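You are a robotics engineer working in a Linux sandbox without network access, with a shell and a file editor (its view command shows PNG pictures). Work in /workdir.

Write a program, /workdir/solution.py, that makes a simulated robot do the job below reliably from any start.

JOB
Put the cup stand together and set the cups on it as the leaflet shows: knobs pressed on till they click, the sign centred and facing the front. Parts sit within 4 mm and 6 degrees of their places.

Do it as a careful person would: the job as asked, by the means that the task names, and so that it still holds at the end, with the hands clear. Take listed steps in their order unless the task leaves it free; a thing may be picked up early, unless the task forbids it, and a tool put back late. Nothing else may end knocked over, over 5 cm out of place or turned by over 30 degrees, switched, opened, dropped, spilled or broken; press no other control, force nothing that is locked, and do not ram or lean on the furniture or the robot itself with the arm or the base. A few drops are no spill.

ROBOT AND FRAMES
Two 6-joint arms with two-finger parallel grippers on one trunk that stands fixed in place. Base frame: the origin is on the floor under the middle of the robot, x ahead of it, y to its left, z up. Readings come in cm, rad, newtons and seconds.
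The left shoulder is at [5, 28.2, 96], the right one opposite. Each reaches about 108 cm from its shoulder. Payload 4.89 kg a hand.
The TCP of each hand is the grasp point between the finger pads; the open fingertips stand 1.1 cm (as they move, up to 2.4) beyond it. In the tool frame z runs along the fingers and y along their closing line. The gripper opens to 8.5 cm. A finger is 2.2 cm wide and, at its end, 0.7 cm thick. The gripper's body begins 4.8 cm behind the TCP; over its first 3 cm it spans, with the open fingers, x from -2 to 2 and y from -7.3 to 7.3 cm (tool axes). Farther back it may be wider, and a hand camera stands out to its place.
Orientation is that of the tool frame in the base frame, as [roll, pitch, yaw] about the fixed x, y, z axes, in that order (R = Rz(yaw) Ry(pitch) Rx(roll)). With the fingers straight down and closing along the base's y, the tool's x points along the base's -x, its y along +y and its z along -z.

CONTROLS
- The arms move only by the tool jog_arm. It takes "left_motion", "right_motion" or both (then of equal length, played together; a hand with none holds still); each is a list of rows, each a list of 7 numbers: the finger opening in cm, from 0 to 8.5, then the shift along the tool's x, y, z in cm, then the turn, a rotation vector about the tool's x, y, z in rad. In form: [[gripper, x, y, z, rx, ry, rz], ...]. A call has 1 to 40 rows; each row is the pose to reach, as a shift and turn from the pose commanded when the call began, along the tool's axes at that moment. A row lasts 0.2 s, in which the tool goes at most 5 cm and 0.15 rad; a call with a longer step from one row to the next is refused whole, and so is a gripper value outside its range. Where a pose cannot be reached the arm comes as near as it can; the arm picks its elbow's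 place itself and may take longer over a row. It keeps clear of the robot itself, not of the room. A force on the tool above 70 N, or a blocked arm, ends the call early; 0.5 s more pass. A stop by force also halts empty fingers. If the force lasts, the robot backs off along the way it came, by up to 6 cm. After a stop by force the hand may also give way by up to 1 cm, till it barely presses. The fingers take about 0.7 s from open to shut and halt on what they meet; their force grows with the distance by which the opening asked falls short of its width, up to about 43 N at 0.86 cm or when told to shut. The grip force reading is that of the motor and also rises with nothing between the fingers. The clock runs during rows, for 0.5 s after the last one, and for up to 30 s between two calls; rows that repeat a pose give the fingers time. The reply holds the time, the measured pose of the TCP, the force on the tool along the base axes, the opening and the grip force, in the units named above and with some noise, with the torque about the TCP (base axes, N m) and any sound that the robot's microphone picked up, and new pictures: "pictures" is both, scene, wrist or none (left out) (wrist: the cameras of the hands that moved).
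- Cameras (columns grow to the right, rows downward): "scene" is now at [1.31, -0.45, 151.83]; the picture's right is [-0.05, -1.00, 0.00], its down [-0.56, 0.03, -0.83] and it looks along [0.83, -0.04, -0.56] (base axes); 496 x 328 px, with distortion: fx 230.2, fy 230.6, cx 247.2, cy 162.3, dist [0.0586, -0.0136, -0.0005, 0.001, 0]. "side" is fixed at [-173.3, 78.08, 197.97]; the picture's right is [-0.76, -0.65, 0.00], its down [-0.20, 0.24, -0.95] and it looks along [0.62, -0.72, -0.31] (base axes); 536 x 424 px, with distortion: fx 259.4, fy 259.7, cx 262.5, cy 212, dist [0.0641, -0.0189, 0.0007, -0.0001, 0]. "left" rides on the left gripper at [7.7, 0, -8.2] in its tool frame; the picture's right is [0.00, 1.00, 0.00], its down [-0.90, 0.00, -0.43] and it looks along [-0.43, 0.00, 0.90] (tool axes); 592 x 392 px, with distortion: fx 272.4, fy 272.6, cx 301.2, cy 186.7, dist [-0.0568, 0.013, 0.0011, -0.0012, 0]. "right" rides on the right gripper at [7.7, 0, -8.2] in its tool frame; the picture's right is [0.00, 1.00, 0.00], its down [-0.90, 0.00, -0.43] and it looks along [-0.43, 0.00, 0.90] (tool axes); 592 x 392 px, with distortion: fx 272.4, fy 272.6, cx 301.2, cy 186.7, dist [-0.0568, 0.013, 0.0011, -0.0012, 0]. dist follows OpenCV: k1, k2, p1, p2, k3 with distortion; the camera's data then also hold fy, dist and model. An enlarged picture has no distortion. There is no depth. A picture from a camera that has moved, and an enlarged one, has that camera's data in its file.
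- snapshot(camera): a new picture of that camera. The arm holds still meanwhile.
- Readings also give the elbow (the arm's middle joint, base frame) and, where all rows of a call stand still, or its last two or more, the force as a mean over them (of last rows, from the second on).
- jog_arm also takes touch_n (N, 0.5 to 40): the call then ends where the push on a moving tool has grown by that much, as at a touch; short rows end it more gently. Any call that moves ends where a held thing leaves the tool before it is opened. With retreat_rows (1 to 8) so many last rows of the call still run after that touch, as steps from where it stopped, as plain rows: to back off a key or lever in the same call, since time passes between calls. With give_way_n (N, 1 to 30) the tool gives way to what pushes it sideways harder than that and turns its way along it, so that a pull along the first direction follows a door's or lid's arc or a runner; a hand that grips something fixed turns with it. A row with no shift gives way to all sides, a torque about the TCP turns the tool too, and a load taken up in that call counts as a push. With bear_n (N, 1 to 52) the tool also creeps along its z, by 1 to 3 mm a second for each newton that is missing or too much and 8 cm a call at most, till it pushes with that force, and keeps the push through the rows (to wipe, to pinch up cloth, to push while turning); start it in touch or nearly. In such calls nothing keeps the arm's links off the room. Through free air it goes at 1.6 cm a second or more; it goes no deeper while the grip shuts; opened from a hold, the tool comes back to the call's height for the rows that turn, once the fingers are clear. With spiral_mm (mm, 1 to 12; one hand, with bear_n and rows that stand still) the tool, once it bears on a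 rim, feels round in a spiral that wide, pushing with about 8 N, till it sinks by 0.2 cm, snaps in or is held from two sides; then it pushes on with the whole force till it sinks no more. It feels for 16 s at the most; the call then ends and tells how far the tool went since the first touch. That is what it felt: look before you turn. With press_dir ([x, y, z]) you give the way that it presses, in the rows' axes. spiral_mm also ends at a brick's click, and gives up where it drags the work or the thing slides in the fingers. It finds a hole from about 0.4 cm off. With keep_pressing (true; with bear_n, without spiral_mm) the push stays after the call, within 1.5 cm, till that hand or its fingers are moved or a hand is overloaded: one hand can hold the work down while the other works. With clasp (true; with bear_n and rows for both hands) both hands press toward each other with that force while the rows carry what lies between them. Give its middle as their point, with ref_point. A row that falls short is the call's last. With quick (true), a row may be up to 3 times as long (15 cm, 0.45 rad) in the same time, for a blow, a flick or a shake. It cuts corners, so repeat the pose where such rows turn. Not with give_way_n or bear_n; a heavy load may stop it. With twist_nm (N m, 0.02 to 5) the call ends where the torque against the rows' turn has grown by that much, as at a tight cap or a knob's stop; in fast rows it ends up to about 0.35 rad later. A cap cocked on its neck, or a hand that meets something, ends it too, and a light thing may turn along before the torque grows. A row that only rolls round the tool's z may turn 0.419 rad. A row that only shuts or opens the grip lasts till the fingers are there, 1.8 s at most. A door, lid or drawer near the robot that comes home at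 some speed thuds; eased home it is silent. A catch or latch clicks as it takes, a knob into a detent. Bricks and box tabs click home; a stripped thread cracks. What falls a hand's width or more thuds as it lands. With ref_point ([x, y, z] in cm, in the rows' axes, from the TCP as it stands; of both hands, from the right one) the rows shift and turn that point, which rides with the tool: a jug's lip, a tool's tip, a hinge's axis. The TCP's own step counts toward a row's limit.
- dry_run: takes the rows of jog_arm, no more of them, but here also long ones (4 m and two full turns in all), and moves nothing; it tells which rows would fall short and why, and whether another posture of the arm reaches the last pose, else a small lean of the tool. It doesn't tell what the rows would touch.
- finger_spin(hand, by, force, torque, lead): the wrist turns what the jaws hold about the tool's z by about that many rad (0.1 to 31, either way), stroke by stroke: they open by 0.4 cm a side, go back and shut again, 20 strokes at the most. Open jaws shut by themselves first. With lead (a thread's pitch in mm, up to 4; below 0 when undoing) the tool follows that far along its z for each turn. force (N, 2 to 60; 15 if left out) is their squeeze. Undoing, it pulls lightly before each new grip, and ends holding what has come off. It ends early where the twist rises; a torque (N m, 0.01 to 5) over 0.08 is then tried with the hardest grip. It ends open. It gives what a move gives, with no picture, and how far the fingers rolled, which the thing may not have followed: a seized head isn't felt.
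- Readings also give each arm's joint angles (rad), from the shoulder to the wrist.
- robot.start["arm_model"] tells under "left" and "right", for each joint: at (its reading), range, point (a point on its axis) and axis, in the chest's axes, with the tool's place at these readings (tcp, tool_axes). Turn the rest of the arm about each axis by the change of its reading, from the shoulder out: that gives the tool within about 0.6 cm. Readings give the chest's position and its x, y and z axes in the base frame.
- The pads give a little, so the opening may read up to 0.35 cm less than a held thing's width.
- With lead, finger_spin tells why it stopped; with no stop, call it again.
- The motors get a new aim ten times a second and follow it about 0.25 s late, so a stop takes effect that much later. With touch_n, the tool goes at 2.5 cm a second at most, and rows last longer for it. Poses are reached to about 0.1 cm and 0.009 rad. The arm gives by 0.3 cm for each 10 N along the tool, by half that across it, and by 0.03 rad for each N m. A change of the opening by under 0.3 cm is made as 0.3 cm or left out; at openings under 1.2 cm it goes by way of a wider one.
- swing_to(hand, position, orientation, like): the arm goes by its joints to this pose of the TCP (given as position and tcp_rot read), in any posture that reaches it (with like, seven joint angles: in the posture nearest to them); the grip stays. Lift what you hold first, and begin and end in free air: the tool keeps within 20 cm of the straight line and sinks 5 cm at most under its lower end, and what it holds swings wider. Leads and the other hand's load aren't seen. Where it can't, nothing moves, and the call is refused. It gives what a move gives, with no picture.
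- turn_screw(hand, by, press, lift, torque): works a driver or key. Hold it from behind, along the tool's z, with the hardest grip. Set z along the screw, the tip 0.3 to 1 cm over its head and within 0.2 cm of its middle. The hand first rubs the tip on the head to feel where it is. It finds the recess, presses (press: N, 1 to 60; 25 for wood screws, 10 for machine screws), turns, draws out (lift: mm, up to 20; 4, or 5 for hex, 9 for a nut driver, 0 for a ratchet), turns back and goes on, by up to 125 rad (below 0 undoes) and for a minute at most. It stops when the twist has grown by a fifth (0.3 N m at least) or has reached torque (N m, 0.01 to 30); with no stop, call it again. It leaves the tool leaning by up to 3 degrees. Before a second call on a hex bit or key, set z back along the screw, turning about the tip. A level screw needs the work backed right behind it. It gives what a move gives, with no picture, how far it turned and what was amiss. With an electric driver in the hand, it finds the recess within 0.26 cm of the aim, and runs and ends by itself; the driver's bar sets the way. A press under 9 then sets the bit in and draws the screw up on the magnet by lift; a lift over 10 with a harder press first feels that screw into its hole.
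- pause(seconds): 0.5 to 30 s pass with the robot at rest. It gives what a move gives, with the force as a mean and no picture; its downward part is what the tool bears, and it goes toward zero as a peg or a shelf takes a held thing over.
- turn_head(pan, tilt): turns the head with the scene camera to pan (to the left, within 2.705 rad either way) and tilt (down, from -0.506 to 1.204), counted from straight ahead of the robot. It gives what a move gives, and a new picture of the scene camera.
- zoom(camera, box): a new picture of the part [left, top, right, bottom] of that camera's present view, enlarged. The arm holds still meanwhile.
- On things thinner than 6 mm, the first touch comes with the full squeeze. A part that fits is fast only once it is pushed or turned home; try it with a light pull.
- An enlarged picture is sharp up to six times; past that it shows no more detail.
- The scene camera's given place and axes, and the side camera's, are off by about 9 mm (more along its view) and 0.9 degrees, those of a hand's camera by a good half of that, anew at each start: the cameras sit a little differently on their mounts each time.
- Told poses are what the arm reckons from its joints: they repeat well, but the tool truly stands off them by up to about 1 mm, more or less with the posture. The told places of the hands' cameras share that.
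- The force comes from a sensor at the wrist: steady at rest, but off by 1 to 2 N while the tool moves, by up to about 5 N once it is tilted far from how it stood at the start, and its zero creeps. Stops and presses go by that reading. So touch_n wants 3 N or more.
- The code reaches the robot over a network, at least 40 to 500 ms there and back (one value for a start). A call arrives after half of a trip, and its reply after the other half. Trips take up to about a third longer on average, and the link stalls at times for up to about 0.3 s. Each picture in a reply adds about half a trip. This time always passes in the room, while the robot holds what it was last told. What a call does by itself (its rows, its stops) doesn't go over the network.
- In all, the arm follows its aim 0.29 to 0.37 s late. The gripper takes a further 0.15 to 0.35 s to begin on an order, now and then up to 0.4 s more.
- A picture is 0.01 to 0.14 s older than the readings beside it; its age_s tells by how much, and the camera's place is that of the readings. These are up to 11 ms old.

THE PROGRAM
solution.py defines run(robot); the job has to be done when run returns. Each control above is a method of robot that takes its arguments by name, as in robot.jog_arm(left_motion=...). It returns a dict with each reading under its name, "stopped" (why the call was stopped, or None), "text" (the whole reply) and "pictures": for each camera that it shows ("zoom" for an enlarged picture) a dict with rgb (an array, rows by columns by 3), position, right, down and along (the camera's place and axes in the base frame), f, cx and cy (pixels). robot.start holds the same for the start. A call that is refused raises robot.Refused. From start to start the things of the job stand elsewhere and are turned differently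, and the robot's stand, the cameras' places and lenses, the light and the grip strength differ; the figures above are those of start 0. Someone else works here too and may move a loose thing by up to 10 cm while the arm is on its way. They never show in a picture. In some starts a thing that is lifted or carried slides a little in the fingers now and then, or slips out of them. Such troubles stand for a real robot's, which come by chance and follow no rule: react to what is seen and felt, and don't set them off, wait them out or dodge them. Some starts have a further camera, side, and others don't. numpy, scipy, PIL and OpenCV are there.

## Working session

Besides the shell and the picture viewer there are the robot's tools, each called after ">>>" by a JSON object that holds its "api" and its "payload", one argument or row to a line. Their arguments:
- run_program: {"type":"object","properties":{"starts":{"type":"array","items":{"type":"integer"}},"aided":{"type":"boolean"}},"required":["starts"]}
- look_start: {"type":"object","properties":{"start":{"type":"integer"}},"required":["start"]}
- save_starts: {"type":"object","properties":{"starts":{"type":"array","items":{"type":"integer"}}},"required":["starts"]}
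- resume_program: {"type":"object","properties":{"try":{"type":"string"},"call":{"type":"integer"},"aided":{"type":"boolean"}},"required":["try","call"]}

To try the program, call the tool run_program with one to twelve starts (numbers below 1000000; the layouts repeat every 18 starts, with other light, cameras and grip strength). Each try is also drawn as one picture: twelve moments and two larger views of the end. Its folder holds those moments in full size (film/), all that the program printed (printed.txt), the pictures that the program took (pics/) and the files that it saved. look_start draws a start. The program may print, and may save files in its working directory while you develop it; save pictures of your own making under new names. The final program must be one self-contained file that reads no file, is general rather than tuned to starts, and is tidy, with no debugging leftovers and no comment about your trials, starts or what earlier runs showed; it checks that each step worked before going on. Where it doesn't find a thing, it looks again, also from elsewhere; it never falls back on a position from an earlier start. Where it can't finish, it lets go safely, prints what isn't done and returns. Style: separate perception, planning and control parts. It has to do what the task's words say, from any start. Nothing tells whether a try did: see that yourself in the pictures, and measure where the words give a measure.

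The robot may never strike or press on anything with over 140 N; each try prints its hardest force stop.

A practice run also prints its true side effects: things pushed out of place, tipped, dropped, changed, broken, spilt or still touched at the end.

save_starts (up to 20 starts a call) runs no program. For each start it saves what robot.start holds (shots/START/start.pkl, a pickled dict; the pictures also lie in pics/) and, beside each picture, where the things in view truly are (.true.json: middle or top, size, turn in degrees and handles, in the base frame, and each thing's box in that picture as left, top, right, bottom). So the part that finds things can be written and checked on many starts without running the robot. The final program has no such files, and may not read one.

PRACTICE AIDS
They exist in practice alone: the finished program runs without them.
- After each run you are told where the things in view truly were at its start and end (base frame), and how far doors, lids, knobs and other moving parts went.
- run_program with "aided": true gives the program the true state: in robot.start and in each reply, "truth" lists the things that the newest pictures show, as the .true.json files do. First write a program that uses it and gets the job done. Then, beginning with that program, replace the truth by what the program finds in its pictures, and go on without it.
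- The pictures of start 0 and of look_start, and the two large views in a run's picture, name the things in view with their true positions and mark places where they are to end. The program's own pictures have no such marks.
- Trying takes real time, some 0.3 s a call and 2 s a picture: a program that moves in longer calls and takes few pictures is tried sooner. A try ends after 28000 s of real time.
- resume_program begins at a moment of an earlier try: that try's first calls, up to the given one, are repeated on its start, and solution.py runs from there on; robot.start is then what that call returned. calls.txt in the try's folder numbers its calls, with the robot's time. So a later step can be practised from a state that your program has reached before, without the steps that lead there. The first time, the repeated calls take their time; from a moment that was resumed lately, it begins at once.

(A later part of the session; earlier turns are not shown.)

```bash
cd /workdir/dev; cat src/c_picture.py src/d1_fit.py src/d2_search.py
```

```text
# =============================================================================
# PERCEPTION
# =============================================================================


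class Picture:
    """A picture, with the hand whose camera took it and the fingers that hide a part of it."""

    def __init__(self, data, hand):
        self.data, self.hand = data, hand
        self.screen = fingers(hand.opening).grown(0.3).moved(hand.pose)
        self.pads = moved_edges(pad_edges(hand.opening), hand.pose)
        self.rgb = np.asarray(data["rgb"], np.float32)
        self.size = np.array(self.rgb.shape[1::-1])
        self.told = rigid(pose(data["position"], np.array([data["right"], data["down"], data["along"]]).T))
        self.smooth = cv2.GaussianBlur(self.rgb, (0, 0), 0.7) * (100 / max(self.rgb.mean(), 40))

    @property
    def pose(self):
        return self.told @ self.hand.mount

    def pixels(self, points, camera=None):
        return project(self.data, self.pose if camera is None else camera, points)

    def shows(self, points):
        pixels = self.pixels(points)
        inside = (pixels > 1).all(1) & (pixels < self.size - 2).all(1)
        return inside & ~self.screen.hides(self.pose[:3, 3], points)

    def mask(self, solid):
        """The pixels that a solid in front of the camera covers."""
        mask = np.zeros(self.rgb.shape[:2], np.uint8)
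        for corners in solid.corners().reshape(-1, 8, 3):
            if ((corners - self.pose[:3, 3]) @ self.pose[:3, 2]).min() > 0:
                cv2.fillConvexPoly(mask, cv2.convexHull(np.round(self.pixels(corners)).astype(np.int32)), 1)
        return mask > 0


def project(lens, camera, points):
    local = (points - camera[:3, 3]) @ camera[:3, :3]
    x, y = np.clip(local[:, :2] / np.maximum(local[:, 2:], 0.01), -2, 2).T
    if "dist" in lens:
        k1, k2, p1, p2, _ = lens["dist"]
        r2 = x * x + y * y
        gain = 1 + k1 * r2 + k2 * r2 * r2
        x, y = x * gain + 2 * p1 * x * y + p2 * (r2 + 2 * x * x), y * gain + p1 * (r2 + 2 * y * y) + 2 * p2 * x * y
    return np.stack([lens["f"] * x + lens["cx"], lens.get("fy", lens["f"]) * y + lens["cy"]], 1)


def zoom_box(lens, camera, points, margin=14):
    """The part of the view that holds the points, or None if that is about all of it."""
    size = np.array(lens["rgb"].shape[1::-1])
    pixels = np.clip(project(lens, camera, points), 0, size)
    low, high = pixels.min(0) - margin, pixels.max(0) + margin
    share = max(*(high - low) / size, 0.2)
    if share > 0.85:
        return None
    corner = np.clip((low + high - share * size) / 2, 0, size - share * size)
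    return [int(v) for v in (*corner, *(corner + share * size))]


# ---- Measuring: a part's edges are laid over the edges in the pictures ----

ON_TABLE = (2, 2, 0, 0, 0, 0.3)
FREE = (1, 1, 1, 0.2, 0.2, 0.2)
FAINTEST_EDGE = 2.0


@dataclass
class Fit:
    """How the things and the camera had to move, and how many edge samples there were to see.

    The support is the share of them that was found; the weakest is that share among those across the worst direction.
    """
    motion: np.ndarray
    mount: np.ndarray
    seen: float = 0.0
    support: float = 0.0
    weakest: float = 0.0

    @property
    def good(self):
        return self.support > 0.55 and self.weakest > 0.3 and self.seen >= 6

    @property
    def merit(self):
        return 0.8 * self.support + 0.2 * self.weakest


class Profiles:
    """The edges that a picture has near each edge sample, along a line across it."""

    def __init__(self, picture, camera, rows, slack):
        self.on_hand = rows is picture.pads
        pixels = picture.pixels(rows[:, MID], camera)
        scale = picture.data["f"] / np.linalg.norm(rows[:, MID] - camera[:3, 3], axis=1)
        along = picture.pixels(rows[:, MID] + rows[:, EXTENT], camera) - pixels
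        keep = (pixels > 4).all(1) & (pixels < picture.size - 5).all(1) & (np.linalg.norm(along, axis=1) > 0.3)
        self.picture, self.rows, self.pixels, self.scale = picture, rows[keep], pixels[keep], scale[keep]
        if not keep.any():
            return
        along = along[keep]
        self.normals = unit(along[:, ::-1] * (1, -1))
        outward = picture.pixels(self.rows[:, MID] + 0.05 * self.rows[:, OUTWARD], camera) - self.pixels
        self.normals *= np.where((self.normals * outward).sum(1) < 0, -1, 1)[:, None]
        reach = math.ceil(np.clip(slack * np.median(self.scale), 4, 60))
        offsets = np.arange(-reach - 1.5, reach + 1.6, 0.5)
        grid = (self.pixels[:, None, None] + offsets[:, None, None] * self.normals[:, None, None]
                + np.linspace(-1, 1, 7)[:, None] * along[:, None, None]).astype(np.float32)
        colours = cv2.remap(picture.smooth, grid.reshape(len(grid), -1, 2), None, cv2.INTER_CUBIC,
                            borderMode=cv2.BORDER_REPLICATE).reshape(len(grid), len(offsets), 7, 3).mean(2)
        change = (colours[:, 4:] - colours[:, :-4]) / 2
        strength = np.linalg.norm(change, axis=2) * (self.rows[:, TONE, None] * change.sum(2) >= 0)
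        before, here, after = strength[:, :-2], strength[:, 1:-1], strength[:, 2:]
        self.strength = here * ((here > before) & (here >= after) & (here > FAINTEST_EDGE))
        self.offsets = offsets[3:-3] + 0.25 * (before - after) / np.minimum(before - 2 * here + after, -1e-6)

    def nearest(self, expected, width):
        """For each sample, the offset of the strongest edge near the expected one, and the trust in it."""
        score = np.sqrt(self.strength) * np.exp(-0.5 * ((self.offsets - expected[:, None]) / width[:, None]) ** 2)
        pick = np.arange(len(score)), score.argmax(1)
        return self.offsets[pick], np.minimum(self.strength[pick] / 6, 1) * (score[pick] > 0.05)


def fit(things, pictures, spread, slack, others=(), pivot=None, mount_spread=(0,) * 6, pads=False):
    """Moves the things as one body until their edges lie on those in the pictures.

    The spread tells how far they may be off along and about the pivot's axes, the slack how far to search.
    With a mount spread, the place of the camera on the hand is fitted as well; the hand's own pads help in that.
    """
    pivot = shift(*things[0].middle()) if pivot is None else rigid(pivot)
    spread = np.array([*spread, *mount_spread], float)
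    free = np.nonzero(spread)[0]
    values = np.zeros(12)

    def motion(values):
        return about(pivot, twist(values))

    def across(profiles, values, since):
        points = profiles.rows[:, MID]
        points = points if profiles.on_hand else apply(motion(values) @ inverse(motion(since)), points)
        pixels = profiles.picture.pixels(points, profiles.picture.pose @ twist(values[6:]))
        return ((pixels - profiles.pixels) * profiles.normals).sum(1)

    for reach in (slack, slack / 2, slack / 4, 0.1, 0.1):
        moved = [thing.moved(motion(values)) for thing in things]
        views = []
        for picture in pictures:
            camera = picture.pose @ twist(values[6:])
            rows = visible_edges(moved, others, picture, camera[:3, 3])
            views += [Profiles(picture, camera, rows, 1.3 * reach)] if len(rows) else []
            views += [Profiles(picture, camera, picture.pads, 1.3 * reach)] if pads else []
        views = [view for view in views if len(view.rows)]
        if not views:
            return Fit(np.eye(4), np.eye(4))
        slopes = [np.array([across(view, values + 1e-4 * np.eye(12)[k], values) / 1e-4 for k in free])
                  .reshape(len(free), len(view.rows)).T for view in views]
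        weight = np.concatenate([view.rows[:, WEIGHT] for view in views])
        scale = np.concatenate([view.scale for view in views])
        slope, step = np.vstack(slopes), np.zeros(len(free))
        for share in (0.7, 0.55, 0.45, 0.35, 0.3):
            found, trust = np.hstack([view.nearest(rows @ step, np.maximum(share * reach * view.scale, 1.5))
                                      for view, rows in zip(views, slopes)])
            width = np.maximum(share * reach * scale * 0.7, 0.6)
            pull = weight * trust / (width ** 2 + (found - slope @ step) ** 2) / 4
            step = np.linalg.solve(slope.T @ (slope * pull[:, None]) + np.diag(spread[free] ** -2.0),
                                   slope.T @ (pull * found) - values[free] / spread[free] ** 2)
        values[free] += step
    close = np.abs(found - slope @ step) < np.maximum(0.06 * scale, 1.2)
    backed = weight * close * np.minimum(1.5 * trust, 1)
    support = backed.sum() / weight.sum()
    gain = slope[:, free < 3] / scale[:, None]
    doubt = 1.5 * np.eye(gain.shape[1])
    shares = np.linalg.solve(gain.T @ (gain * weight[:, None]) + doubt, gain.T @ (gain * backed[:, None]) + support * doubt)
    return Fit(motion(values), twist(values[6:]), weight.sum(), support, np.linalg.eigvals(shares).real.min())


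def visible_edges(things, others, picture, eye):
    """The edge samples of the things that neither another thing nor a finger hides."""
    visible = []
    for thing in things:
        rows = thing.shape.outline(thing.pose, eye)
        screens = [picture.screen] + [t.shape.screen.moved(t.pose) for t in things if t is not thing]
        screens += [t.solid().grown(0.05) for t in others]
        visible.append(rows[~Solid.union(screens).hides(eye, rows[:, MID])])
    return np.vstack(visible)


# ---- Finding: a part's sections are swept over maps of what the pictures show at each height ----

# Brightness, red over green and green over blue, as logarithms and compared with the table: means and spreads.
MATERIALS = {
    "table": ((-0.05, 0.0, 0.0), (0.3, 0.022, 0.035)),
    "dark wood": ((-0.65, 0.17, 0.08), (0.35, 0.05, 0.06)),
    "mid wood": ((-0.8, 0.2, 0.28), (0.4, 0.06, 0.08)),
    "light wood": ((0.1, 0.035, 0.13), (0.4, 0.035, 0.035)),
    "cream": ((0.5, -0.035, -0.05), (0.16, 0.04, 0.03)),
    "black": ((-0.8, -0.07, -0.15), (0.35, 0.05, 0.06)),
    "white": ((0.25, -0.13, -0.19), (0.4, 0.04, 0.06)),
    "green": ((-0.9, -0.33, 0.1), (0.45, 0.09, 0.12)),
    "red": ((-1.1, 1.1, -0.18), (0.6, 0.4, 0.15)),
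}
MADE_OF = {BASE: ["dark wood"], POST: ["dark wood"], SIDE: ["mid wood"], KNOB: ["black"], SIGN: ["cream", "white"],
           SHELF: ["light wood"], RACK: ["light wood", "mid wood"], HOLDER: ["light wood", "cream"],
           LEAFLET_FOOT: ["white", "cream"]}
FAINTEST_SIGHTING = 0.12
CELL = 0.4
GRID = np.stack(np.meshgrid(np.arange(48, 132, CELL), np.arange(-76, 70, CELL), indexing="ij"), -1)
IN_REACH = (np.abs(GRID[..., 0] - 86) < 20) & (np.abs(GRID[..., 1]) < 45)


def tints(picture):
    red, green, blue = np.moveaxis(np.log(cv2.GaussianBlur(picture.rgb, (0, 0), 0.8) + 4), -1, 0)
    return np.dstack([(red + green + blue) / 3, red - green, green - blue])


def from_above(picture, image, height, hidden=None):
    """The image as it lies on a level plane, and where the picture shows that plane."""
    points = np.column_stack([GRID.reshape(-1, 2), np.full(GRID[..., 0].size, height)])
    pixels = picture.pixels(points).reshape(GRID.shape).astype(np.float32)
    shown = ~(picture.mask(picture.screen) if hidden is None else hidden)
    return (cv2.remap(image, pixels, None, cv2.INTER_LINEAR),
            cv2.remap(shown.astype(np.uint8), pixels, None, cv2.INTER_NEAREST) > 0)


def table_height(pictures):
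    """About the table's height: the pictures agree best on the plane of the flat parts that lie on it."""
    greys = [tints(picture)[..., 0] for picture in pictures]

    def agreement(height):
        details = []
        for picture, grey in zip(pictures, greys):
            flat, shown = from_above(picture, grey, height)
            detail = cv2.GaussianBlur(flat, (0, 0), 1.5) - cv2.GaussianBlur(flat, (0, 0), 6)
            details.append(np.clip(detail, -0.1, 0.1) * (shown & IN_REACH))
        return sum((a * b).sum() for a, b in itertools.combinations(details, 2))

    rough = max(np.arange(56, 96, 2.0), key=agreement)
    return float(max(rough + np.arange(-1.5, 1.6, 0.5), key=agreement)) - 1.5


def table_tint(pictures, height):
    """The commonest tint within reach."""
    flats = [from_above(picture, tints(picture), height) for picture in pictures]
    samples = np.vstack([flat[shown & IN_REACH] for flat, shown in flats])
    tint = np.median(samples, 0)
    for _ in range(20):
        tint = np.average(samples, 0, np.exp(-0.5 * (((samples - tint) / (0.3, 0.03, 0.03)) ** 2).sum(1)))
    return tint


def materials(picture):
    """For each material, how likely each pixel shows it."""
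    tint = tints(picture) - picture.hand.table_tint
    odds = {name: (1 + (((tint - mean) / spread) ** 2).sum(2) / 8) ** -5.5 / np.prod(spread) ** 0.5
            for name, (mean, spread) in MATERIALS.items()}
    total = sum(odds.values()) + 1e-3
    return {name: (chance / total).astype(np.float32) for name, chance in odds.items()}


def made_of(thing):
    return (thing.colour,) if thing.colour else tuple(MADE_OF[thing.shape])


class Survey:
    """A set of pictures of the table, in which things are looked for."""

    def __init__(self, pictures, height):
        self.pictures, self.height = pictures, height
        self.chances = [materials(picture) for picture in pictures]
        self.look_past([])

    def look_past(self, known):
        """From now on, what these things cover in the pictures counts as not seen."""
        screen = Solid.union(thing.shape.screen.moved(thing.pose).grown(0.15) for thing in known)
        self.hidden = [picture.mask(picture.screen + screen) for picture in self.pictures]
        self.known, self.columns = list(known), {}

    def column(self, names, low, high):
        """How well the pictures agree with these materials standing on each cell between two levels."""
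        if (names, low, high) not in self.columns:
            total = count = 0
            for picture, chance, hidden in zip(self.pictures, self.chances, self.hidden):
                image = sum(chance[name] for name in names)
                flats, shown = zip(*(from_above(picture, image, self.height + z, hidden) for z in {low, high}))
                weight = np.mean(shown, 0, np.float32)
                total, count = total + np.where(shown, flats, 1).min(0) * weight, count + weight
            self.columns[names, low, high] = total / np.maximum(count, 1)
        return self.columns[names, low, high]

    def table_outline(self):
        top = (self.column(("table", "light wood", "mid wood", "cream"), 0, 0) > 0.5).astype(np.uint8)
        top = cv2.morphologyEx(top, cv2.MORPH_CLOSE, np.ones((3, 3)))
        top = cv2.morphologyEx(top, cv2.MORPH_OPEN, np.ones((5, 5)))
        patches = cv2.findContours(top, cv2.RETR_EXTERNAL, cv2.CHAIN_APPROX_SIMPLE)[0]
        cells = max(patches, key=cv2.contourArea)[:, 0]
        return cv2.convexHull(GRID[cells[:, 1], cells[:, 0]].astype(np.float32))[:, 0]

    def bare_table(self):
        """The cells on which nothing but the table shows."""
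        top = (self.column(("table", "light wood"), 0, 0) > 0.5).astype(np.uint8)
        return cv2.morphologyEx(top, cv2.MORPH_CLOSE, np.ones((4, 4))) > 0

    def candidates(self, group, allowed, count, yaws=None):
        """The likeliest places, as scores and poses, of a group of things that rests at the origin."""
        radius = max(np.linalg.norm(thing.corners()[:, :2], axis=1).max() for thing in group)
        kernels = footprint_kernels(group, radius)
        best, best_yaw = np.full(GRID.shape[:2], -1.0, np.float32), np.zeros(GRID.shape[:2])
        for yaw in yaws_of(group[0], np.clip(1 / radius, 0.07, 0.4)) if yaws is None else yaws:
            score = 0
            for key, kernel in kernels.items():
                middle = (len(kernel) - 1) / 2
                spin = cv2.getRotationMatrix2D((middle, middle), math.degrees(yaw), 1)
                score += cv2.filter2D(self.column(*key), -1, cv2.warpAffine(kernel, spin, kernel.shape)) / len(kernels)
            best_yaw[score > best] = yaw
            best = np.maximum(best, score)
        best[~allowed] = -1
        found = []
        for _ in range(count):
            cell = np.unravel_index(best.argmax(), best.shape)
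            found.append((float(best[cell]), upright(*GRID[cell], self.height, best_yaw[cell])))
            best[covered(group[0].solid().grown(1.0).moved(found[-1][1]))] = -1
        return found

    def find(self, group, allowed, count=1):
        """Up to so many sightings of the group, the best first, each as its merit and its things."""
        sightings = []
        for score, place in self.candidates(group, allowed, count + 2):
            if score > FAINTEST_SIGHTING:
                things = [thing.moved(place) for thing in group]
                match = fit(things, self.pictures, ON_TABLE, 1.0, self.known)
                if match.support > 0.45:
                    sightings.append((score * match.support, [thing.moved(match.motion) for thing in things]))
        return sorted(sightings, key=lambda sighting: -sighting[0])[:count]


def yaws_of(thing, step):
    """Turns about the upright axis, so far apart, that make the thing look different."""
    return [0.0] if thing.shape.symmetry > 2 and abs(thing.pose[2, 2]) > 0.9 else np.arange(0, 2 * math.pi - 0.01, step)


def covered(solid, cells=GRID):
    """The cells over which a solid stands."""
    mask = np.zeros(cells.shape[:2], np.uint8)
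    for corners in solid.corners().reshape(-1, 8, 3):
        outline = np.round((corners[:, 1::-1] - cells[0, 0, ::-1]) / CELL * 16).astype(np.int32)
        cv2.fillConvexPoly(mask, cv2.convexHull(outline), 1, shift=4)
    return mask > 0


def footprint_kernels(group, radius):
    """For each material and pair of levels, a filter that likes it under the things and dislikes it around them."""
    span = np.arange(-math.ceil(radius / CELL) - 4, math.ceil(radius / CELL) + 5) * CELL
    cells = np.stack(np.meshgrid(span, span, indexing="ij"), -1)
    footprints = {}
    for thing in group:
        solid = thing.solid()
        for k in np.nonzero(8 * solid.halves.prod(1) > 2)[0]:
            box = Solid(solid.poses[k:k + 1], solid.halves[k:k + 1])
            low, high = np.sort(box.corners()[:, 2])[[0, -1]]
            key = made_of(thing), round(0.7 * low + 0.3 * high, 1), round(high - 0.2, 1)
            footprints[key] = footprints.get(key, False) | covered(box.grown(-0.15), cells)
    kernels = {}
    for key, inside in footprints.items():
        wider = cv2.dilate(inside.astype(np.uint8), cv2.getStructuringElement(cv2.MORPH_ELLIPSE, (7, 7)))
        around = (wider > 0) & ~inside
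        kernels[key] = (inside / inside.sum() - 0.7 * around / around.sum()).astype(np.float32)
    return kernels


def face_shows(picture, thing, points, names):
    """How much of these materials the picture shows at the thing's points; None if it shows too few of them."""
    points = apply(thing.pose, points)
    points = points[picture.shows(points) & ~thing.shape.screen.moved(thing.pose).hides(picture.pose[:3, 3], points)]
    if len(points) < 10:
        return None
    column, row = np.round(picture.pixels(points)).astype(int).T
    chance = materials(picture)
    return float(sum(chance[name][row, column] for name in names).mean())
```

```bash
cd /workdir/dev; cat src/d3_scene.py
```

```text
# ---- What is known of the room ----


class Scene:
    """The table, the base, the other things on it and the parts that are in their seats."""

    def __init__(self, height):
        self.height = height
        self.table = self.bare = self.centre = self.base = self.leaflet = None
        self.things = []
        self.steps = leaflet_steps()
        self.seats = [seat for step in self.steps for seat in step]

    def stand(self):
        return [self.base] + [seat.part for seat in self.seats if seat.part]

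    def empty_seats(self):
        return [seat for seat in self.seats if not seat.part]

    def place_of(self, seat):
        """The seat's pose in the room.  The sign's follows the slots, as the posts have some play."""
        place = self.base.pose @ seat.pose
        slots = [apply(inverse(place) @ thing.pose, (0, 0, 18.5)) for thing in self.stand() if thing.shape is POST]
        if seat.shape is SIGN and len(slots) == 2:
            (x0, y0, _), (x1, y1, _) = slots
            return place @ upright(0, (y0 + y1) / 2, 0, math.atan((y1 - y0) / (x1 - x0)))
        return place

    def others(self, *left_out):
        return [thing for thing in self.things if thing not in left_out]

    def packed_with(self, rack):
        """A rack or holder and the parts that stand in it."""
        return [rack] + [thing for thing in self.others(rack) if rack.solid().contains(thing.pose[None, :3, 3])[0]]

    def forget(self, thing):
        self.things = [self.base] + self.others(self.base, thing)
        for seat in self.seats:
            seat.part = None if seat.part is thing else seat.part

    def with_only(self, *things):
        scene = copy.copy(self)
        scene.things = list(things)
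        return scene

    def foreseen(self, site, seat):
        """The scene as it will be when the base is at the site and it is this seat's turn."""
        earlier = self.seats[:self.seats.index(seat)]
        used_up = {other.shape for other in earlier} - {seat.shape}
        return self.with_only(Thing(BASE, site), *[Thing(other.shape, site @ other.pose) for other in earlier],
                              *[thing for thing in self.others(*self.stand()) if thing.shape not in used_up])

    def loose(self, seat):
        """The parts that could go into the seat."""
        return [thing for thing in self.others(*self.stand()) if (thing.shape, thing.colour) == (seat.shape, seat.colour)]

    def berths(self, part):
        """The free places in the rack, in the holder and on the stand that are made for such a part."""
        places = [thing.pose @ place for thing in self.things for shape, place in PACKED.get(thing.shape, [])
                  if shape is part.shape] + [self.place_of(seat) for seat in self.seats if seat.shape is part.shape]
        twins = [thing for thing in self.others(part) if thing.shape is part.shape]
        return [place for place in places if all(misfit(twin, place)[0] > 1.5 for twin in twins)]

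    def riders(self):
        """The loose parts that lie on the stand."""
        room = Solid.of(((-13.2, 13.2), (-11.4, 11.4), (0, 30))).moved(self.base.pose)
        return [thing for thing in self.others(*self.stand()) if thing.shape in FALLEN and thing.solid().gap(room) < 0]

    def inset(self, points):
        """How far inside the table's outline the points lie."""
        start, way = self.table, unit(np.roll(self.table, -1, 0) - self.table)
        return ((points[..., None, :2] - start) * way[:, ::-1] * (-1, 1)).sum(-1).min(-1)

    def furniture(self):
        """The table, the leaflet, and the chest that stands back from the table's right front corner."""
        front, right = self.table.min(0)
        solid = Solid.of(((front, 140), (right, 140), (self.height - 5, self.height)),
                         ((front + 26, 140), (right - 100, right - 3.5), (0, self.height + 22)),
                         ((front + 23, 140), (right - 100, right - 17), (0, self.height + 22)))
        return solid + self.leaflet.solid() if self.leaflet else solid

    def obstacles(self, *left_out):
        return Solid.union([self.furniture()] + [thing.solid() for thing in self.others(*left_out)])

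    def open_area(self, *left_out):
        """The cells of the table, round the base, on which no known thing stands."""
        area = (self.inset(GRID) > 0.5) & (np.linalg.norm(GRID - self.centre, axis=2) < 62) & (GRID[..., 0] < 120)
        if self.leaflet:
            area &= ~covered(Solid.of(((-23, 23), (-3, 50), (0, 1))).moved(self.leaflet.pose))
        return area & ~covered(Solid.union(thing.solid() for thing in self.others(*left_out)))

    def floors(self):
        """The levels over the table on which a part may have come to lie, each with its cells."""
        floors = {0.0: self.open_area(*self.things)}
        for thing in self.things:
            if thing.shape in (BASE, SHELF, RACK):
                level = round(2 * (thing.corners()[:, 2].max() - self.height)) / 2
                floors[level] = floors.get(level, False) | covered(thing.solid().grown(1.0))
        return floors


def base_sightings(survey, scene):
    """Where the base may be, the likeliest first.  The cameras are not calibrated yet, so its turn is left open."""
    def merit(candidate):
        score, place = candidate
        bases = [Thing(BASE, place @ upright(0, 0, 0, yaw)) for yaw in (0, QUARTER)]
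        return score * max(sum(fit([base], [picture], (2, 2, 1, 0, 0, 0.1), 2.0).support for picture in survey.pictures)
                           for base in bases)

    candidates = survey.candidates([Thing(BASE, np.eye(4))], scene.inset(GRID) > 5, 2)
    return [Thing(BASE, place) for _, place in sorted(candidates, key=merit, reverse=True)]


def base_guesses(base, pictures):
    """Poses near that of the base for a range of table heights, the likeliest first."""
    survey, near = Survey(pictures, base.pose[2, 3]), np.linalg.norm(GRID - base.pose[:2, 3], axis=2) < 8
    guesses = [(score, place @ shift(z=lift - 0.7)) for lift in range(-3, 5)
               for score, place in survey.candidates([Thing(BASE, shift(z=lift))], near, 1)]
    return [place for _, place in sorted(guesses, key=lambda guess: -guess[0])]


def calibrate(base, albums):
    """Finds both the base and each camera's place on its hand, from a list of pictures by each.  False if it cannot."""
    def adjust(pictures, height_spread, slacks):
        hand = pictures[0].hand
        for slack in slacks:
            match = fit([base], pictures, (2, 2, height_spread, 0, 0, 0.2), slack,
                        mount_spread=(0.6,) * 3 + (0.012,) * 3, pads=slack < 0.4)
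            hand.mount, base.pose = hand.mount @ match.mount, match.motion @ base.pose
        return match.support

    first, second = albums
    first[0].hand.mount = second[0].hand.mount = np.eye(4)
    tries = []
    for guess in base_guesses(base, first + second):
        first[0].hand.mount, base.pose = np.eye(4), guess
        for slacks in ((1.6, 0.5), (0.5,), (0.5,)):
            tries.append((adjust(first, 2.0, slacks), first[0].hand.mount, base.pose))
            base.pose = base.pose @ upright(0, 0, 0, math.pi)
        if max(entry[0] for entry in tries) > 0.92:
            break
    _, first[0].hand.mount, base.pose = max(tries, key=lambda entry: entry[0])
    adjust(first, 2.0, [0.3])
    height = base.pose[2, 3]
    adjust(second, 2.0, (1.6, 0.5, 0.3))
    base.pose = shift(z=(height - base.pose[2, 3]) / 2) @ base.pose
    return min([adjust(album, 0, [0.3]) for album in albums]) > 0.8


def find_leaflet(survey, scene):
    near = np.linalg.norm(GRID - scene.base.pose[:2, 3], axis=2) < 32
    score, place = survey.candidates([Thing(LEAFLET_FOOT, np.eye(4))], near, 1)[0]
    if score > 0.25:
        return Thing(LEAFLET, place @ upright(0, 0, 0, 0 if place[0, 1] > 0 else math.pi))


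def find_packed(survey, scene):
    """Adds to the scene the rack and the holder, if it still lacks them, and the parts that stand in them."""
    for shape, packed in PACKED.items():
        if not any(thing.shape is shape for thing in scene.things):
            group = [Thing(shape, np.eye(4))] + [Thing(*entry) for entry in packed]
            for _, things in survey.find(group, scene.open_area()):
                scene.things += things


def find_laid_out(survey, scene):
    """Adds to the scene the parts that stand upright on the table."""
    survey.look_past([thing for thing in scene.things if thing.shape in (SIDE, POST, SIGN)])
    for seat in (step[0] for step in scene.steps if step[0].shape in (SHELF, KNOB, CUP)):
        group = [Thing(seat.shape, np.eye(4), seat.colour)]
        for _, things in survey.find(group, scene.open_area(), missing(scene, seat)):
            scene.things += things


def missing(scene, seat):
    """How many parts of the seat's kind are not accounted for."""
    return sum(other.name == seat.name and not other.part for other in scene.seats) - len(scene.loose(seat))


def stray_sightings(survey, scene, seat):
    """Where a missing part for the seat may be, whichever way up and on whatever it lies; the likeliest first."""
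    kind = Thing(seat.shape, np.eye(4), seat.colour)
    survey.look_past([thing for thing in scene.things if thing.shape in (SIDE, POST, SIGN) or thing.name == kind.name
                      or thing.shape is BASE and kind.shape is POST])
    sightings = []
    for rest, (level, cells) in itertools.product([resting(seat.shape)] + FALLEN[seat.shape], scene.floors().items()):
        thing = kind.moved(shift(z=level) @ rest)
        for score, place in survey.candidates([thing], cells, 2):
            if score > FAINTEST_SIGHTING:
                match = fit([thing.moved(place)], survey.pictures, FREE, 1.2, scene.things)
                sightings.append((score * match.support, thing.moved(match.motion @ place)))
    for place in scene.berths(kind):
        match = fit([kind.moved(place)], survey.pictures, IN_SEAT, 0.8, scene.things)
        if match.good:
            sightings.append((match.support, kind.moved(match.motion @ place)))
    best = []
    for merit, thing in sorted(sightings, key=lambda sighting: -sighting[0]):
        if merit > 0.05 and fits_in(scene, thing, 1.0) and all(norm(thing.middle() - b.middle()) > 4 for b in best):
            best.append(thing)
    return best


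def fits_in(scene, thing, tolerance):
    """Whether the thing could be there, given where the table and the other things are."""
    if any(misfit(thing, place)[0] < 1.5 for place in scene.berths(thing)):
        return True
    others = [other.solid() for other in scene.others(thing) if other.shape not in (BASE, RACK, HOLDER)]
    return thing.solid().gap(Solid.union(others)) > -tolerance and thing.corners()[:, 2].min() > scene.height - tolerance


def identify(scene, thing, pictures):
    """Works out from close pictures how a stray part lies.  False if it is not there."""
    pivot = shift(*thing.middle())
    if np.ptp(thing.shape.corners, axis=0).max() < 6:
        floor = upright(*pivot[:2, 3], thing.corners()[:, 2].min())
        rests = [Thing(thing.shape, rest) for rest in [resting(thing.shape)] + FALLEN[thing.shape]]
        guesses = [floor @ upright(0, 0, 0, yaw) @ rest.pose @ inverse(thing.pose)
                   for rest in rests for yaw in yaws_of(rest, math.pi / 6)]
    else:
        frame = pose(pivot[:3, 3], thing.pose[:3, :3])
        flips = [about(frame, pose(rotation=turn(math.pi * axis))) for axis in np.eye(3)]
        flips += [about(frame, upright(0, 0, 0, QUARTER))] * (thing.shape is POST)
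        flips = [flip for flip in flips if thing.shape is SHELF or (flip @ thing.pose)[2, 2] > -0.5]
        guesses = (nudges(thing) if thing.shape is SIGN else flips) + tilts(thing, 0.15)
    found = any([track(scene, [thing], pictures, FREE, slack, guesses=some) for slack, some in ((1.2, guesses), (0.3, []))])
    return found and fits_in(scene, thing, 0.5) and looks_like(thing, pictures)


def looks_like(thing, pictures):
    """Whether the pictures show the thing's material where it is."""
    shares = []
    for picture in pictures:
        chance = materials(picture)
        inside = picture.mask(thing.shape.screen.moved(thing.pose)) & ~picture.mask(picture.screen)
        shares += [sum(chance[name][inside].mean() for name in made_of(thing))] if inside.any() else []
    return max(shares, default=0) > 0.25


# ---- Keeping up with what moves ----

SETTLED = (0.15, 0.15, 0, 0, 0, 0.006)
IN_SEAT = (0.3, 0.3, 0.3, 0.1, 0.1, 0.05)
HELD = (0.09, 0.1, 0.07, 0.004, 0.005, 0.004)
SLIPPED = (0.6, 0.1, 0.6, 0.006, 0.15, 0.006)


def track(scene, things, pictures, spread, slack, pivot=None, guesses=()):
    """Corrects the poses of things that move as one, trying each guessed motion too.  False if they are not found."""
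    best, best_merit = None, 0.0
    for guess, bonus in [(np.eye(4), 0.02)] + [(guess, 0.0) for guess in guesses]:
        match = fit([thing.moved(guess) for thing in things], pictures, spread, slack, scene.others(*things), pivot)
        if match.good and match.merit + bonus > best_merit:
            best, best_merit = match.motion @ guess, match.merit + bonus
    for thing in things if best is not None else []:
        thing.pose = best @ thing.pose
    return best is not None


def slips(shape):
    """The ways in which the part may have moved between the pads, each with its spread and its unlikelihood.

    The hand's camera sees the sign edge on, so it can tell only how far that one is off to the side.
    """
    if shape is SIGN:
        return [((0, aside, 0, 0, 0, 0), HELD, abs(aside) / 3) for aside in (0, -0.15, 0.15)]
    turns = [(0, swing) for swing in (0, -0.09, 0.09, -0.2, 0.2)] + [(-0.12, 0), (0.12, 0)] * (shape is CUP)
    downs = (0, 0.5, 1.0) + (1.6, 2.3) * (shape in (SIDE, POST))
    spread = np.maximum(SLIPPED, (0, 0, 0, 0.1 * (shape is CUP), 0, 0))
    return [((0,) * 6, HELD, 0.0)] + [((0, 0, down, cant, swing, 0), spread, 0.08 + 0.05 * down + 0.2 * math.hypot(cant, swing))
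                                      for down in downs for cant, swing in turns]


def track_load(scene, thing, pictures, pads):
    """Corrects the pose of a thing in the fingers, whose pads touch it at that pose.  False if it is not found."""
    best, best_merit = None, 0.0
    for slip, spread, doubt in slips(thing.shape):
        guess = about(pads, twist(slip))
        match = fit([thing.moved(guess)], pictures, spread, 0.6, scene.others(thing), pads)
        if match.good and match.merit - doubt > best_merit:
            best, best_merit = match.motion @ guess, match.merit - doubt
    if best is not None:
        thing.pose = best @ thing.pose
    return best is not None


def relocate(scene, group, survey):
    """Follows a group of things that may have been pushed about, but not turned by much.  False if it is not found."""
    anchor = group[0].pose
    near = np.linalg.norm(GRID - anchor[:2, 3], axis=2) < 20
    yaws = yaw_of(anchor) + np.arange(-0.6, 0.61, 0.06)
    places = survey.candidates([thing.moved(inverse(anchor)) for thing in group], near, 2, yaws)
    guesses = [place @ inverse(anchor) for score, place in places if score > FAINTEST_SIGHTING]
    return track(scene, group, survey.pictures, ON_TABLE, 1.0, guesses=guesses)


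def is_gone(scene, thing, pictures):
    """Whether the pictures show the thing's place without it."""
    match = fit([thing], pictures, (0.15, 0.15, 0.1, 0.01, 0.01, 0.01), 0.4, scene.others(thing))
    return match.seen >= 10 and match.support < 0.42


def refresh(scene, pictures):
    """Brings the scene up to date: follows what is about in its place and forgets what is not."""
    survey = Survey(pictures, scene.height)
    groups = [scene.stand()] + [scene.packed_with(thing) for thing in scene.things if thing.shape in PACKED]
    for group in groups:
        relocate(scene, group, survey)
    held = [thing for group in groups for thing in group[1:] if thing.shape is not KNOB]
    for thing in held + scene.others(*itertools.chain(*groups)):
        if (thing in held or not track(scene, [thing], pictures, ON_TABLE, 0.8)) and is_gone(scene, thing, pictures):
            scene.forget(thing)


def like_pose(shape, place, present):
    """Of the poses in which the part looks the same at that place, the one nearest to the present one."""
    spin = yaw_of(inverse(place) @ present)
    return place @ upright(0, 0, 0, spin if shape.symmetry > 2 else spin - wrap(spin, 2 * math.pi / shape.symmetry))


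def misfit(thing, place):
    """How far the thing's middle is off from that place, and by what angle it is turned against it."""
    error = inverse(like_pose(thing.shape, place, thing.pose)) @ thing.pose
    middle = apply(inverse(thing.pose), thing.middle())
    return norm(apply(error, middle) - middle), norm(turn_vector(error[:3, :3]))


def is_seated(seat, place, thing):
    off, angle = misfit(thing, place)
    return off < 0.3 and angle < 0.07 and lean_of(inverse(place) @ thing.pose) < seat.lean


def tilts(thing, angle):
    """Motions that lean the thing to four sides about its middle."""
    pivot = pose(thing.middle(), thing.pose[:3, :3] if lean_of(thing.pose) < 0.4 else None)
    return [about(pivot, twist((0, 0, 0, x, y, 0))) for x, y in ((angle, 0), (-angle, 0), (0, angle), (0, -angle))]


def nudges(thing):
    """Motions that shift the thing along its length."""
    return [about(thing.pose, shift(x)) for x in (-1.2, -0.6, 0.6, 1.2)]


def face_print(sign, picture):
    """Turns the sign's pose about if the face that the picture shows is not what that pose makes it."""
    side = np.sign(apply(inverse(sign.pose), picture.pose[:3, 3])[1])
    points = np.array([(x, 0.27 * side, z) for x in np.arange(-7, 7, 0.13) for z in np.arange(2, 3.6, 0.2)])
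    share = face_shows(picture, sign, points, ["red", "dark wood"])
    if share is not None and (share > 0.08) == (side > 0):
        sign.pose = sign.pose @ upright(0, 0, 0, math.pi)
    return share is not None
```

```bash
cd /workdir/dev; cat src/f1_grips.py src/f2_views.py
```

```text
# ---- Grips ----

TILTS = np.arange(-5, 6) * 0.15
FALLEN_TILTS = (0, 0.3, -0.3, 0.6, 0.8, 0.95, -0.6)
TIP_CLEARANCE = 0.25
PACKED_DEPTH = {SIDE: 1.0, POST: 2.0, SIGN: 1.2}
HOVER = 1.3
PECK = 0.14


@dataclass
class Grip:
    """The tool's pose in a part's frame, the width between the pads there, and how awkward it is."""
    pose: np.ndarray
    width: float
    opening: float
    cost: float


def pinches(shape):
    """Where an upright part is taken: the point, the tool's yaw, the width, how far the pads go past, a cost."""
    across, along = (math.pi / 2, -math.pi / 2), (0, math.pi)
    if shape is SIDE:
        points = [((0, 4, 8.5), 0), ((0, 4, 9.1), 0.2), ((0, -1.5, 5.2), 1.5)]
        return [(point, yaw, 1.6, 1.8, cost + 3 * (yaw < 0)) for point, cost in points for yaw in across]
    if shape is SHELF:
        return [((x, 0, 0), yaw, 5.6, 0.9, 0.3 * abs(x + 2 * math.cos(yaw)) + 0.05 * x * x)
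                for x in (0, -2, 2, -4.5, 4.5, -8, 8, -11, 11) for yaw in along]
    if shape is POST:
        return [((0, 0, z), yaw, 1.6, 1.8, 0.3 * (z - 16) + (yaw in along)) for z in (16.5, 17.5) for yaw in across + along]
    if shape is SIGN:
        return [((x, 0, 3.6), yaw, 0.5, 1.8, 0.25 * abs(x)) for x in range(-6, 7, 2) for yaw in along]
    if shape is KNOB:
        return [((0, 0, 0), 0, 1.8, 0.9, 0)]
    return [((0, 0, 2.9), 0, 5.0, 1.3, 0)]


def fallen_pinches(shape):
    """Where a part that lies on its side is taken: the points in its own frame and the width there."""
    return {
        SIDE: [((0, 6, 9.0), 6.0), ((0, 6, 8.2), 6.0)],
        KNOB: [((0, 0, 1.75), 1.8), ((0, 0, 0.25), 1.8)],
        POST: [((0, 0, z), 1.6) for z in (10, 13, 15.5)],
        SIGN: [((x, 0, 2.75), 5.5) for x in (0, -3, 3)],
        CUP: [((0, 0, 2.9), 5.0), ((0, 0, 1.7), 4.6)],
    }.get(shape, [])


@functools.cache
def grips(shape):
    """All ways to hold the part, the best first."""
    options = [(np.eye(4), *pinch, tilt) for pinch in pinches(shape) for tilt in TILTS]
    options += [(rest, apply(rest, point), yaw, width, 1.1, 6.0, tilt) for rest in FALLEN[shape] if rest[2, 2] > -0.9
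                for point, width in fallen_pinches(shape) for yaw in (0, math.pi) for tilt in FALLEN_TILTS]
    found = []
    for rest, (x, y, z), yaw, width, past, cost, tilt in options:
        z = max(z, TIP_CLEARANCE + past * math.cos(tilt) + 1.1 * abs(math.sin(tilt)))
        place = inverse(rest) @ hand_pose((x, y, z), yaw, tilt) @ shift(z=past - fingertip(width))
        if gripper(width + 0.8).moved(place).gap(shape.solid) > 0.25:
            found.append(Grip(place, width, width + 1.7, cost + 4 * abs(tilt - 0.02) + 6 * tilt ** 2))
    return sorted(found, key=lambda grip: grip.cost)


def rim_grips():
    """Grips for sliding the base: one finger in a groove, the other outside."""
    return [Grip(hand_pose((x, y, 1.5 + fingertip(2.7)), yaw), 2.7, 3.5, 0.1 * abs(y))
            for x in (-12.16, 12.16) for y in (-8, -4, 0) for yaw in (math.pi / 2, -math.pi / 2)]


def spins(shape):
    """The turns about the upright axis that leave the part looking the same."""
    return np.array([upright(0, 0, 0, 2 * math.pi * k / shape.symmetry) for k in range(shape.symmetry)])


def strain(arm, poses, rise):
    """How hard it is for the arm to take these poses and to rise from them; infinite where it cannot."""
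    slack = np.minimum(arm.slack(poses), arm.slack(shift(z=rise) @ poses))
    tilt = np.arccos(np.clip(-poses[..., 2, 2], -1, 1))
    cost = 0.6 * np.maximum(5 - slack, 0) + 0.4 * np.abs(arm.roll(poses)) + 20 * np.maximum(tilt - 0.8, 0)
    return np.where((slack < SLACK) | (tilt > 1.65) | (np.abs(poses[..., 2, 1]) > 0.4) & (tilt < 1.4), np.inf, cost)


def tightness(arm, place, body, obstacles, rise):
    """How tight it is for the hand at this pose and on its way up; infinite where it would touch."""
    if arm.clearance(place, body, obstacles) < 0.12:
        return math.inf
    gap = min(arm.clearance(shift(z=z) @ place, body, obstacles) for z in (1.0, rise))
    return math.inf if gap < 0.3 else 5 * max(1.1 - gap, 0)


def blindness(place, grip, obstacles, rise):
    """The cost of the hand's camera not seeing the foot of a part that it holds so high over that place."""
    foot, eye = place[:3, 3] + rise * UP, (place @ grip.pose @ CAMERA)[:3, 3] + rise * UP
    return 3.0 * obstacles.hides(eye, (foot + unit((eye - foot) * (1, 1, 0)))[None])[0]


def best_spin(arm, place, shape, grip, obstacles, rise, budget=math.inf):
    """The easiest of the part's like poses at this place for the grip, and its cost."""
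    poses = place @ spins(shape)
    strains = strain(arm, poses @ grip.pose, rise)
    body = gripper(grip.opening) + fingers(grip.width)
    best = None, math.inf
    for k in np.argsort(strains):
        if strains[k] >= min(budget, best[1]):
            break
        cost = strains[k] + tightness(arm, poses[k] @ grip.pose, body, obstacles, rise)
        cost += blindness(poses[k], grip, obstacles, rise)
        best = (poses[k], cost) if cost < best[1] else best
    return best


def pecks(home):
    """Spots round a pose of the tool at which to feel for a hollow.  A held part is least certain along the pads."""
    closing = unit(home[:3, 1] * (1, 1, 0))
    steps = sorted((x * x + 2 * y * y, x, y) for x in range(-3, 4) for y in range(-2, 3))
    return [tuple(PECK * (x * np.cross(closing, UP) + y * closing)[:2]) for rank, x, y in steps if rank < 12]


# ---- Transfers ----


@dataclass(eq=False)
class Transfer:
    """A way to take a part and to set it down, with the part's poses at both ends."""
    hand: object
    thing: Thing
    grip: Grip
    start: np.ndarray
    goal: np.ndarray
    cost: float


def socket_depth(thing):
    """How deep the part may stand in whatever it is taken from."""
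    return PACKED_DEPTH.get(thing.shape, 1.4)


def lift_out(thing):
    return socket_depth(thing) + 1.6


def taking_cost(scene, hands, thing, place):
    """How hard it would be to take the thing from that place."""
    obstacles, best = scene.obstacles(thing), math.inf
    for grip, hand in itertools.product(grips(thing.shape), hands):
        cost = best_spin(hand.arm, place, thing.shape, grip, obstacles, lift_out(thing), best - grip.cost)[1]
        best = min(best, grip.cost + cost)
    return best


def plan_transfer(scene, hands, things, goal, depth):
    """The easiest way to bring one of the things to the goal, where it goes in so deep; or None."""
    best = None
    for thing in things:
        obstacles = scene.obstacles(thing)
        for grip, hand in itertools.product(grips(thing.shape), hands):
            budget = (best.cost if best else math.inf) - grip.cost
            end, setting = best_spin(hand.arm, goal, thing.shape, grip, obstacles, depth + HOVER, budget)
            if setting < budget:
                start, taking = best_spin(hand.arm, thing.pose, thing.shape, grip, obstacles, lift_out(thing),
                                          budget - setting)
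                if taking + setting < budget:
                    best = Transfer(hand, thing, grip, start, end, grip.cost + taking + setting)
    return best


def plan_seat(scene, hands, seat, things):
    """The transfer that fills the seat and leaves the best parts for the other seats of its kind; or None."""
    if seat.shape.symmetry > 2:
        things = [thing for thing in things if lean_of(thing.pose) < 0.4]
    if seat.shape.symmetry > 2 or len(things) == 1:
        return plan_transfer(scene, hands, things, scene.place_of(seat), seat.depth)
    seats = [other for other in scene.empty_seats() if other.shape is seat.shape]
    scenes = [scene] + [scene.foreseen(scene.base.pose, other) for other in seats[1:]]
    options = [[plan_transfer(then, hands, [thing], scene.place_of(other), other.depth) for thing in things]
               for other, then in zip(seats, scenes)]
    orders = [order for order in itertools.permutations(range(len(things))) if options[0][order[0]]]
    if orders:
        order = min(orders, key=lambda order: sum(row[k].cost if row[k] else 30 for row, k in zip(options, order)))
        return options[0][order[0]]


def free_spots(scene, thing, near, keep_out):
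    """Spots on the table with room for the thing and the fingers, the handiest near a point first."""
    area = scene.open_area(thing) & scene.bare & ~covered(keep_out)
    crowd = ~scene.bare | covered(keep_out + Solid.union(other.solid() for other in scene.others(thing)))
    room = cv2.distanceTransform((~crowd | (scene.inset(GRID) < 1)).astype(np.uint8), cv2.DIST_L2, 3) * CELL
    radius = min(np.linalg.norm(thing.shape.corners[:, :2], axis=1).max(), 4.5)
    cost = (0.3 * np.linalg.norm(GRID - near, axis=2) + 5 * np.maximum(radius + 2.8 - room, 0)
            + np.maximum(GRID[..., 0] - 82, 0) + 2 * np.maximum(radius + 5 - scene.inset(GRID), 0))
    cost[~area | (room < radius + 1.5) | (scene.inset(GRID) < radius + 2.0)] = np.inf
    while np.isfinite(cost.min()):
        spot = GRID[np.unravel_index(cost.argmin(), cost.shape)]
        yield np.append(spot, scene.height)
        cost[np.linalg.norm(GRID - spot, axis=2) < 3] = np.inf


def resting_poses(scene, thing, spot):
    """The poses in which the thing has room at the spot: upright where it stands so by itself, else lying."""
    rests = [resting(thing.shape)] * (thing.shape not in (POST, SIGN))
    if not rests or lean_of(thing.pose) > 0.4:
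        rests += [rest for rest in FALLEN[thing.shape] if rest[2, 2] > -0.9]
    others = Solid.union(other.solid() for other in scene.others(thing) if other.corners()[:, 2].max() > spot[2] + 0.3)
    for rest in rests:
        for yaw in yaws_of(Thing(thing.shape, rest), math.pi / 6):
            there = Thing(thing.shape, upright(*spot, yaw) @ rest, thing.colour)
            if (there.solid().gap(others) > 1.0 and scene.inset(there.corners()).min() > 1.0
                    and scene.bare[covered(there.solid())].all()):
                yield there


def plan_parking(scene, hands, thing, keep_out, later):
    """A transfer that sets the thing down outside of the solid, where it is handy in the later scene; or None."""
    best, best_cost = None, math.inf
    for rank, spot in enumerate(itertools.islice(free_spots(scene, thing, thing.pose[:2, 3], keep_out), 40)):
        for there in resting_poses(scene, thing, spot):
            cost = 0.3 * rank + 10 * lean_of(there.pose)
            cost += taking_cost(later, hands, thing, there.pose) if cost < best_cost else math.inf
            transfer = cost < best_cost and plan_transfer(scene, hands, [thing], there.pose, 0)
            if transfer and cost + transfer.cost < best_cost:
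                best, best_cost = transfer, cost + transfer.cost
    return best


def plan_stopover(scene, hands, thing, seat):
    """A transfer of the thing to a spot from which it can go to the seat, or at least be stood up; or None."""
    near = (thing.pose[:2, 3] + scene.place_of(seat)[:2, 3]) / 2 - (12, 0)
    spots = itertools.islice(free_spots(scene, thing, near, Solid.of()), 30)
    best, best_cost = None, math.inf
    for rank, spot in enumerate(itertools.chain([apply(scene.base.pose, (0, 0, 2))] * (thing.shape is SIDE), spots)):
        if best and rank > 5:
            break
        for there in resting_poses(scene, thing, spot):
            transfer = plan_transfer(scene, hands, [thing], there.pose, 0)
            if transfer and rank + transfer.cost < best_cost:
                there.pose = transfer.goal
                then = scene.with_only(*scene.others(thing), there)
                if thing.shape.symmetry > 2 and lean_of(there.pose) > 1:
                    onward, detour = plan_transfer(then, hands, [there], upright(*spot), 0), 15
                else:
                    onward, detour = plan_seat(then, hands, seat, [there]), 0
                if onward and rank + transfer.cost + onward.cost + detour < best_cost:
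                    best, best_cost = transfer, rank + transfer.cost + onward.cost + detour
    return best


# ---- Where to build ----


def building_strain(scene, hands, places):
    """For each place of the base, how hard the parts that cannot be held aslant are to put on."""
    total = np.zeros(len(places))
    for shape in (SIDE, SHELF, POST, SIGN):
        seats = [seat for seat in scene.seats if seat.shape is shape and not seat.part]
        costs = np.full((len(seats), len(seats), len(places)), 60.0)
        for row, thing in zip(costs, scene.loose(seats[0]) if seats else []):
            obstacles = scene.obstacles(*scene.loose(seats[0]))
            for grip, hand in itertools.product(grips(shape), hands):
                taking = best_spin(hand.arm, thing.pose, shape, grip, obstacles, lift_out(thing))[1]
                for k, seat in enumerate(seats if taking < math.inf else []):
                    poses = places[:, None] @ (seat.pose @ spins(shape) @ grip.pose)
                    row[k] = np.minimum(row[k], grip.cost + taking + strain(hand.arm, poses, seat.depth + HOVER).min(1))
        total += np.min([costs[range(len(seats)), order].sum(0) for order in itertools.permutations(range(len(seats)))], 0)
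    return total


def swept(base, goal):
    """The room that the base passes through as it slides straight to the goal."""
    return Solid.union(BASE.solid.moved(place) for place in slide(base.pose, goal, 3.0))


def slide(start, goal, step):
    """Upright poses from one to the other, both included."""
    spin = wrap(yaw_of(goal) - yaw_of(start))
    count = max(1, math.ceil((apart(start, goal) + 20 * abs(spin)) / step))
    return [upright(*start[:3, 3] + share * (goal[:3, 3] - start[:3, 3]), yaw_of(start) + share * spin)
            for share in np.linspace(0, 1, count + 1)]


def in_the_way(scene, goal):
    """The knobs that the base would push on its way or crowd at the goal."""
    path, end = swept(scene.base, goal), BASE.solid.moved(goal)
    return [thing for thing in scene.others(*scene.stand())
            if thing.shape is KNOB and (thing.solid().gap(path) < 0.8 or thing.solid().gap(end) < 1.2)]


def plan_site(scene, hands):
    """The place for the base at which the stand is easiest to build, counting the trouble of sliding it there."""
    here = scene.base.pose
    offsets = np.array(list(itertools.product(np.arange(-22, 1, 1.0), np.arange(-12, 13, 1.5), (-0.24, -0.12, 0, 0.12, 0.24))))
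    places = np.array([upright(here[0, 3] + x, here[1, 3] + y, here[2, 3], yaw_of(here) + yaw) for x, y, yaw in offsets])
    ways = np.hypot(offsets[:, 0], offsets[:, 1]) + 15 * np.abs(offsets[:, 2])
    costs = building_strain(scene, hands, places) + 0.15 * ways + 2 * (ways > 0)
    fixed = Solid.union(thing.solid() for thing in scene.others(*scene.stand()) if thing.shape is not KNOB)
    racks, shelves = (Solid.union(thing.solid() for thing in scene.things if thing.shape is shape) for shape in (RACK, SHELF))
    if scene.leaflet:
        fixed += LEAFLET_FOOT.solid.moved(scene.leaflet.pose)
    least = min(1.0, scene.base.solid().gap(fixed) - 0.1)
    best, best_cost = here, math.inf
    for k in np.argsort(costs):
        if costs[k] >= best_cost:
            break
        if scene.inset(apply(places[k], BASE.corners)).min() > 1.5 and swept(scene.base, places[k]).gap(fixed) >= least:
            body = BASE.solid.moved(places[k])
            cost = (costs[k] + 2 * len(in_the_way(scene, places[k])) + 4 * max(3.0 - body.gap(racks), 0)
                    + 8 * max(3.0 - body.gap(shelves), 0) + 3 * max(2.5 - body.gap(fixed), 0))
            if cost < best_cost:
                best, best_cost = places[k], cost
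    return best


def plan_slide(scene, hands, goal):
    """The easiest way to slide the base to the goal; or None."""
    obstacles, best = scene.obstacles(scene.base), None
    places = np.array(slide(scene.base.pose, goal, 3.0))
    for grip, hand in itertools.product(rim_grips(), hands):
        cost = grip.cost + strain(hand.arm, places @ grip.pose, 4.0).max()
        cost += max(tightness(hand.arm, place @ grip.pose, gripper(grip.opening), obstacles, 4.0) for place in places)
        if cost < (best.cost if best else math.inf):
            best = Transfer(hand, scene.base, grip, scene.base.pose, goal, cost)
    return best


# ---- Where to look from ----

SAFE_HEIGHT = 114.0
CHECK_VIEWS = ((0, 28, 0.2), (-1.2, 30, 0.2), (1.0, 30, 0.3))
BASE_VIEWS = ((0, 36, 0.15), (-1.3, 38, 0.1), (1.2, 40, 0.1), (-0.6, 42, 0.6))


def rest_pose(arm):
    return hand_pose((50, 42 * arm.outward, SAFE_HEIGHT), 0, 0.25)


def survey_poses(arm):
    return [hand_pose((58, 42 * arm.outward - 5, SAFE_HEIGHT), 0, 0.25),
            hand_pose((62, 14 * arm.outward - 5, SAFE_HEIGHT), 0, 0.2)]


def search_views(arm, centre):
    """Further views of the table on this arm's side: the point, yaw, distance and tilt of each."""
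    spots = (((-12, 8), 0.9), ((8, 25), -0.9), ((-12, 35), 0), ((10, 5), -1.2))
    return [(centre + (x, y * arm.outward, 0), yaw, 40, 0.1) for (x, y), yaw in spots]


def view_pose(arm, point, yaw, distance, tilt, floor):
    """A pose from which the camera looks at the point, leaning as far as reach needs and staying above the floor."""
    for lean in np.arange(0, 0.9, 0.1):
        away = unit(np.append(point[:2] - arm.shoulder[:2], 0))
        rotation = turn(np.cross(away, UP) * lean) @ hand_pose((0, 0, 0), yaw * arm.outward, tilt)[:3, :3]
        sight = rotation @ CAMERA[:3, :3] @ unit((0, -0.2, 1))
        place = pose(point - distance * sight - rotation @ CAMERA[:3, 3], rotation)
        place[:3, 3] += sight / sight[2] * max(floor - gripper(WIDE).moved(place).corners()[:, 2].min(), 0)
        if arm.slack(place) > 2:
            break
    return arm.drawn_in(place)
```

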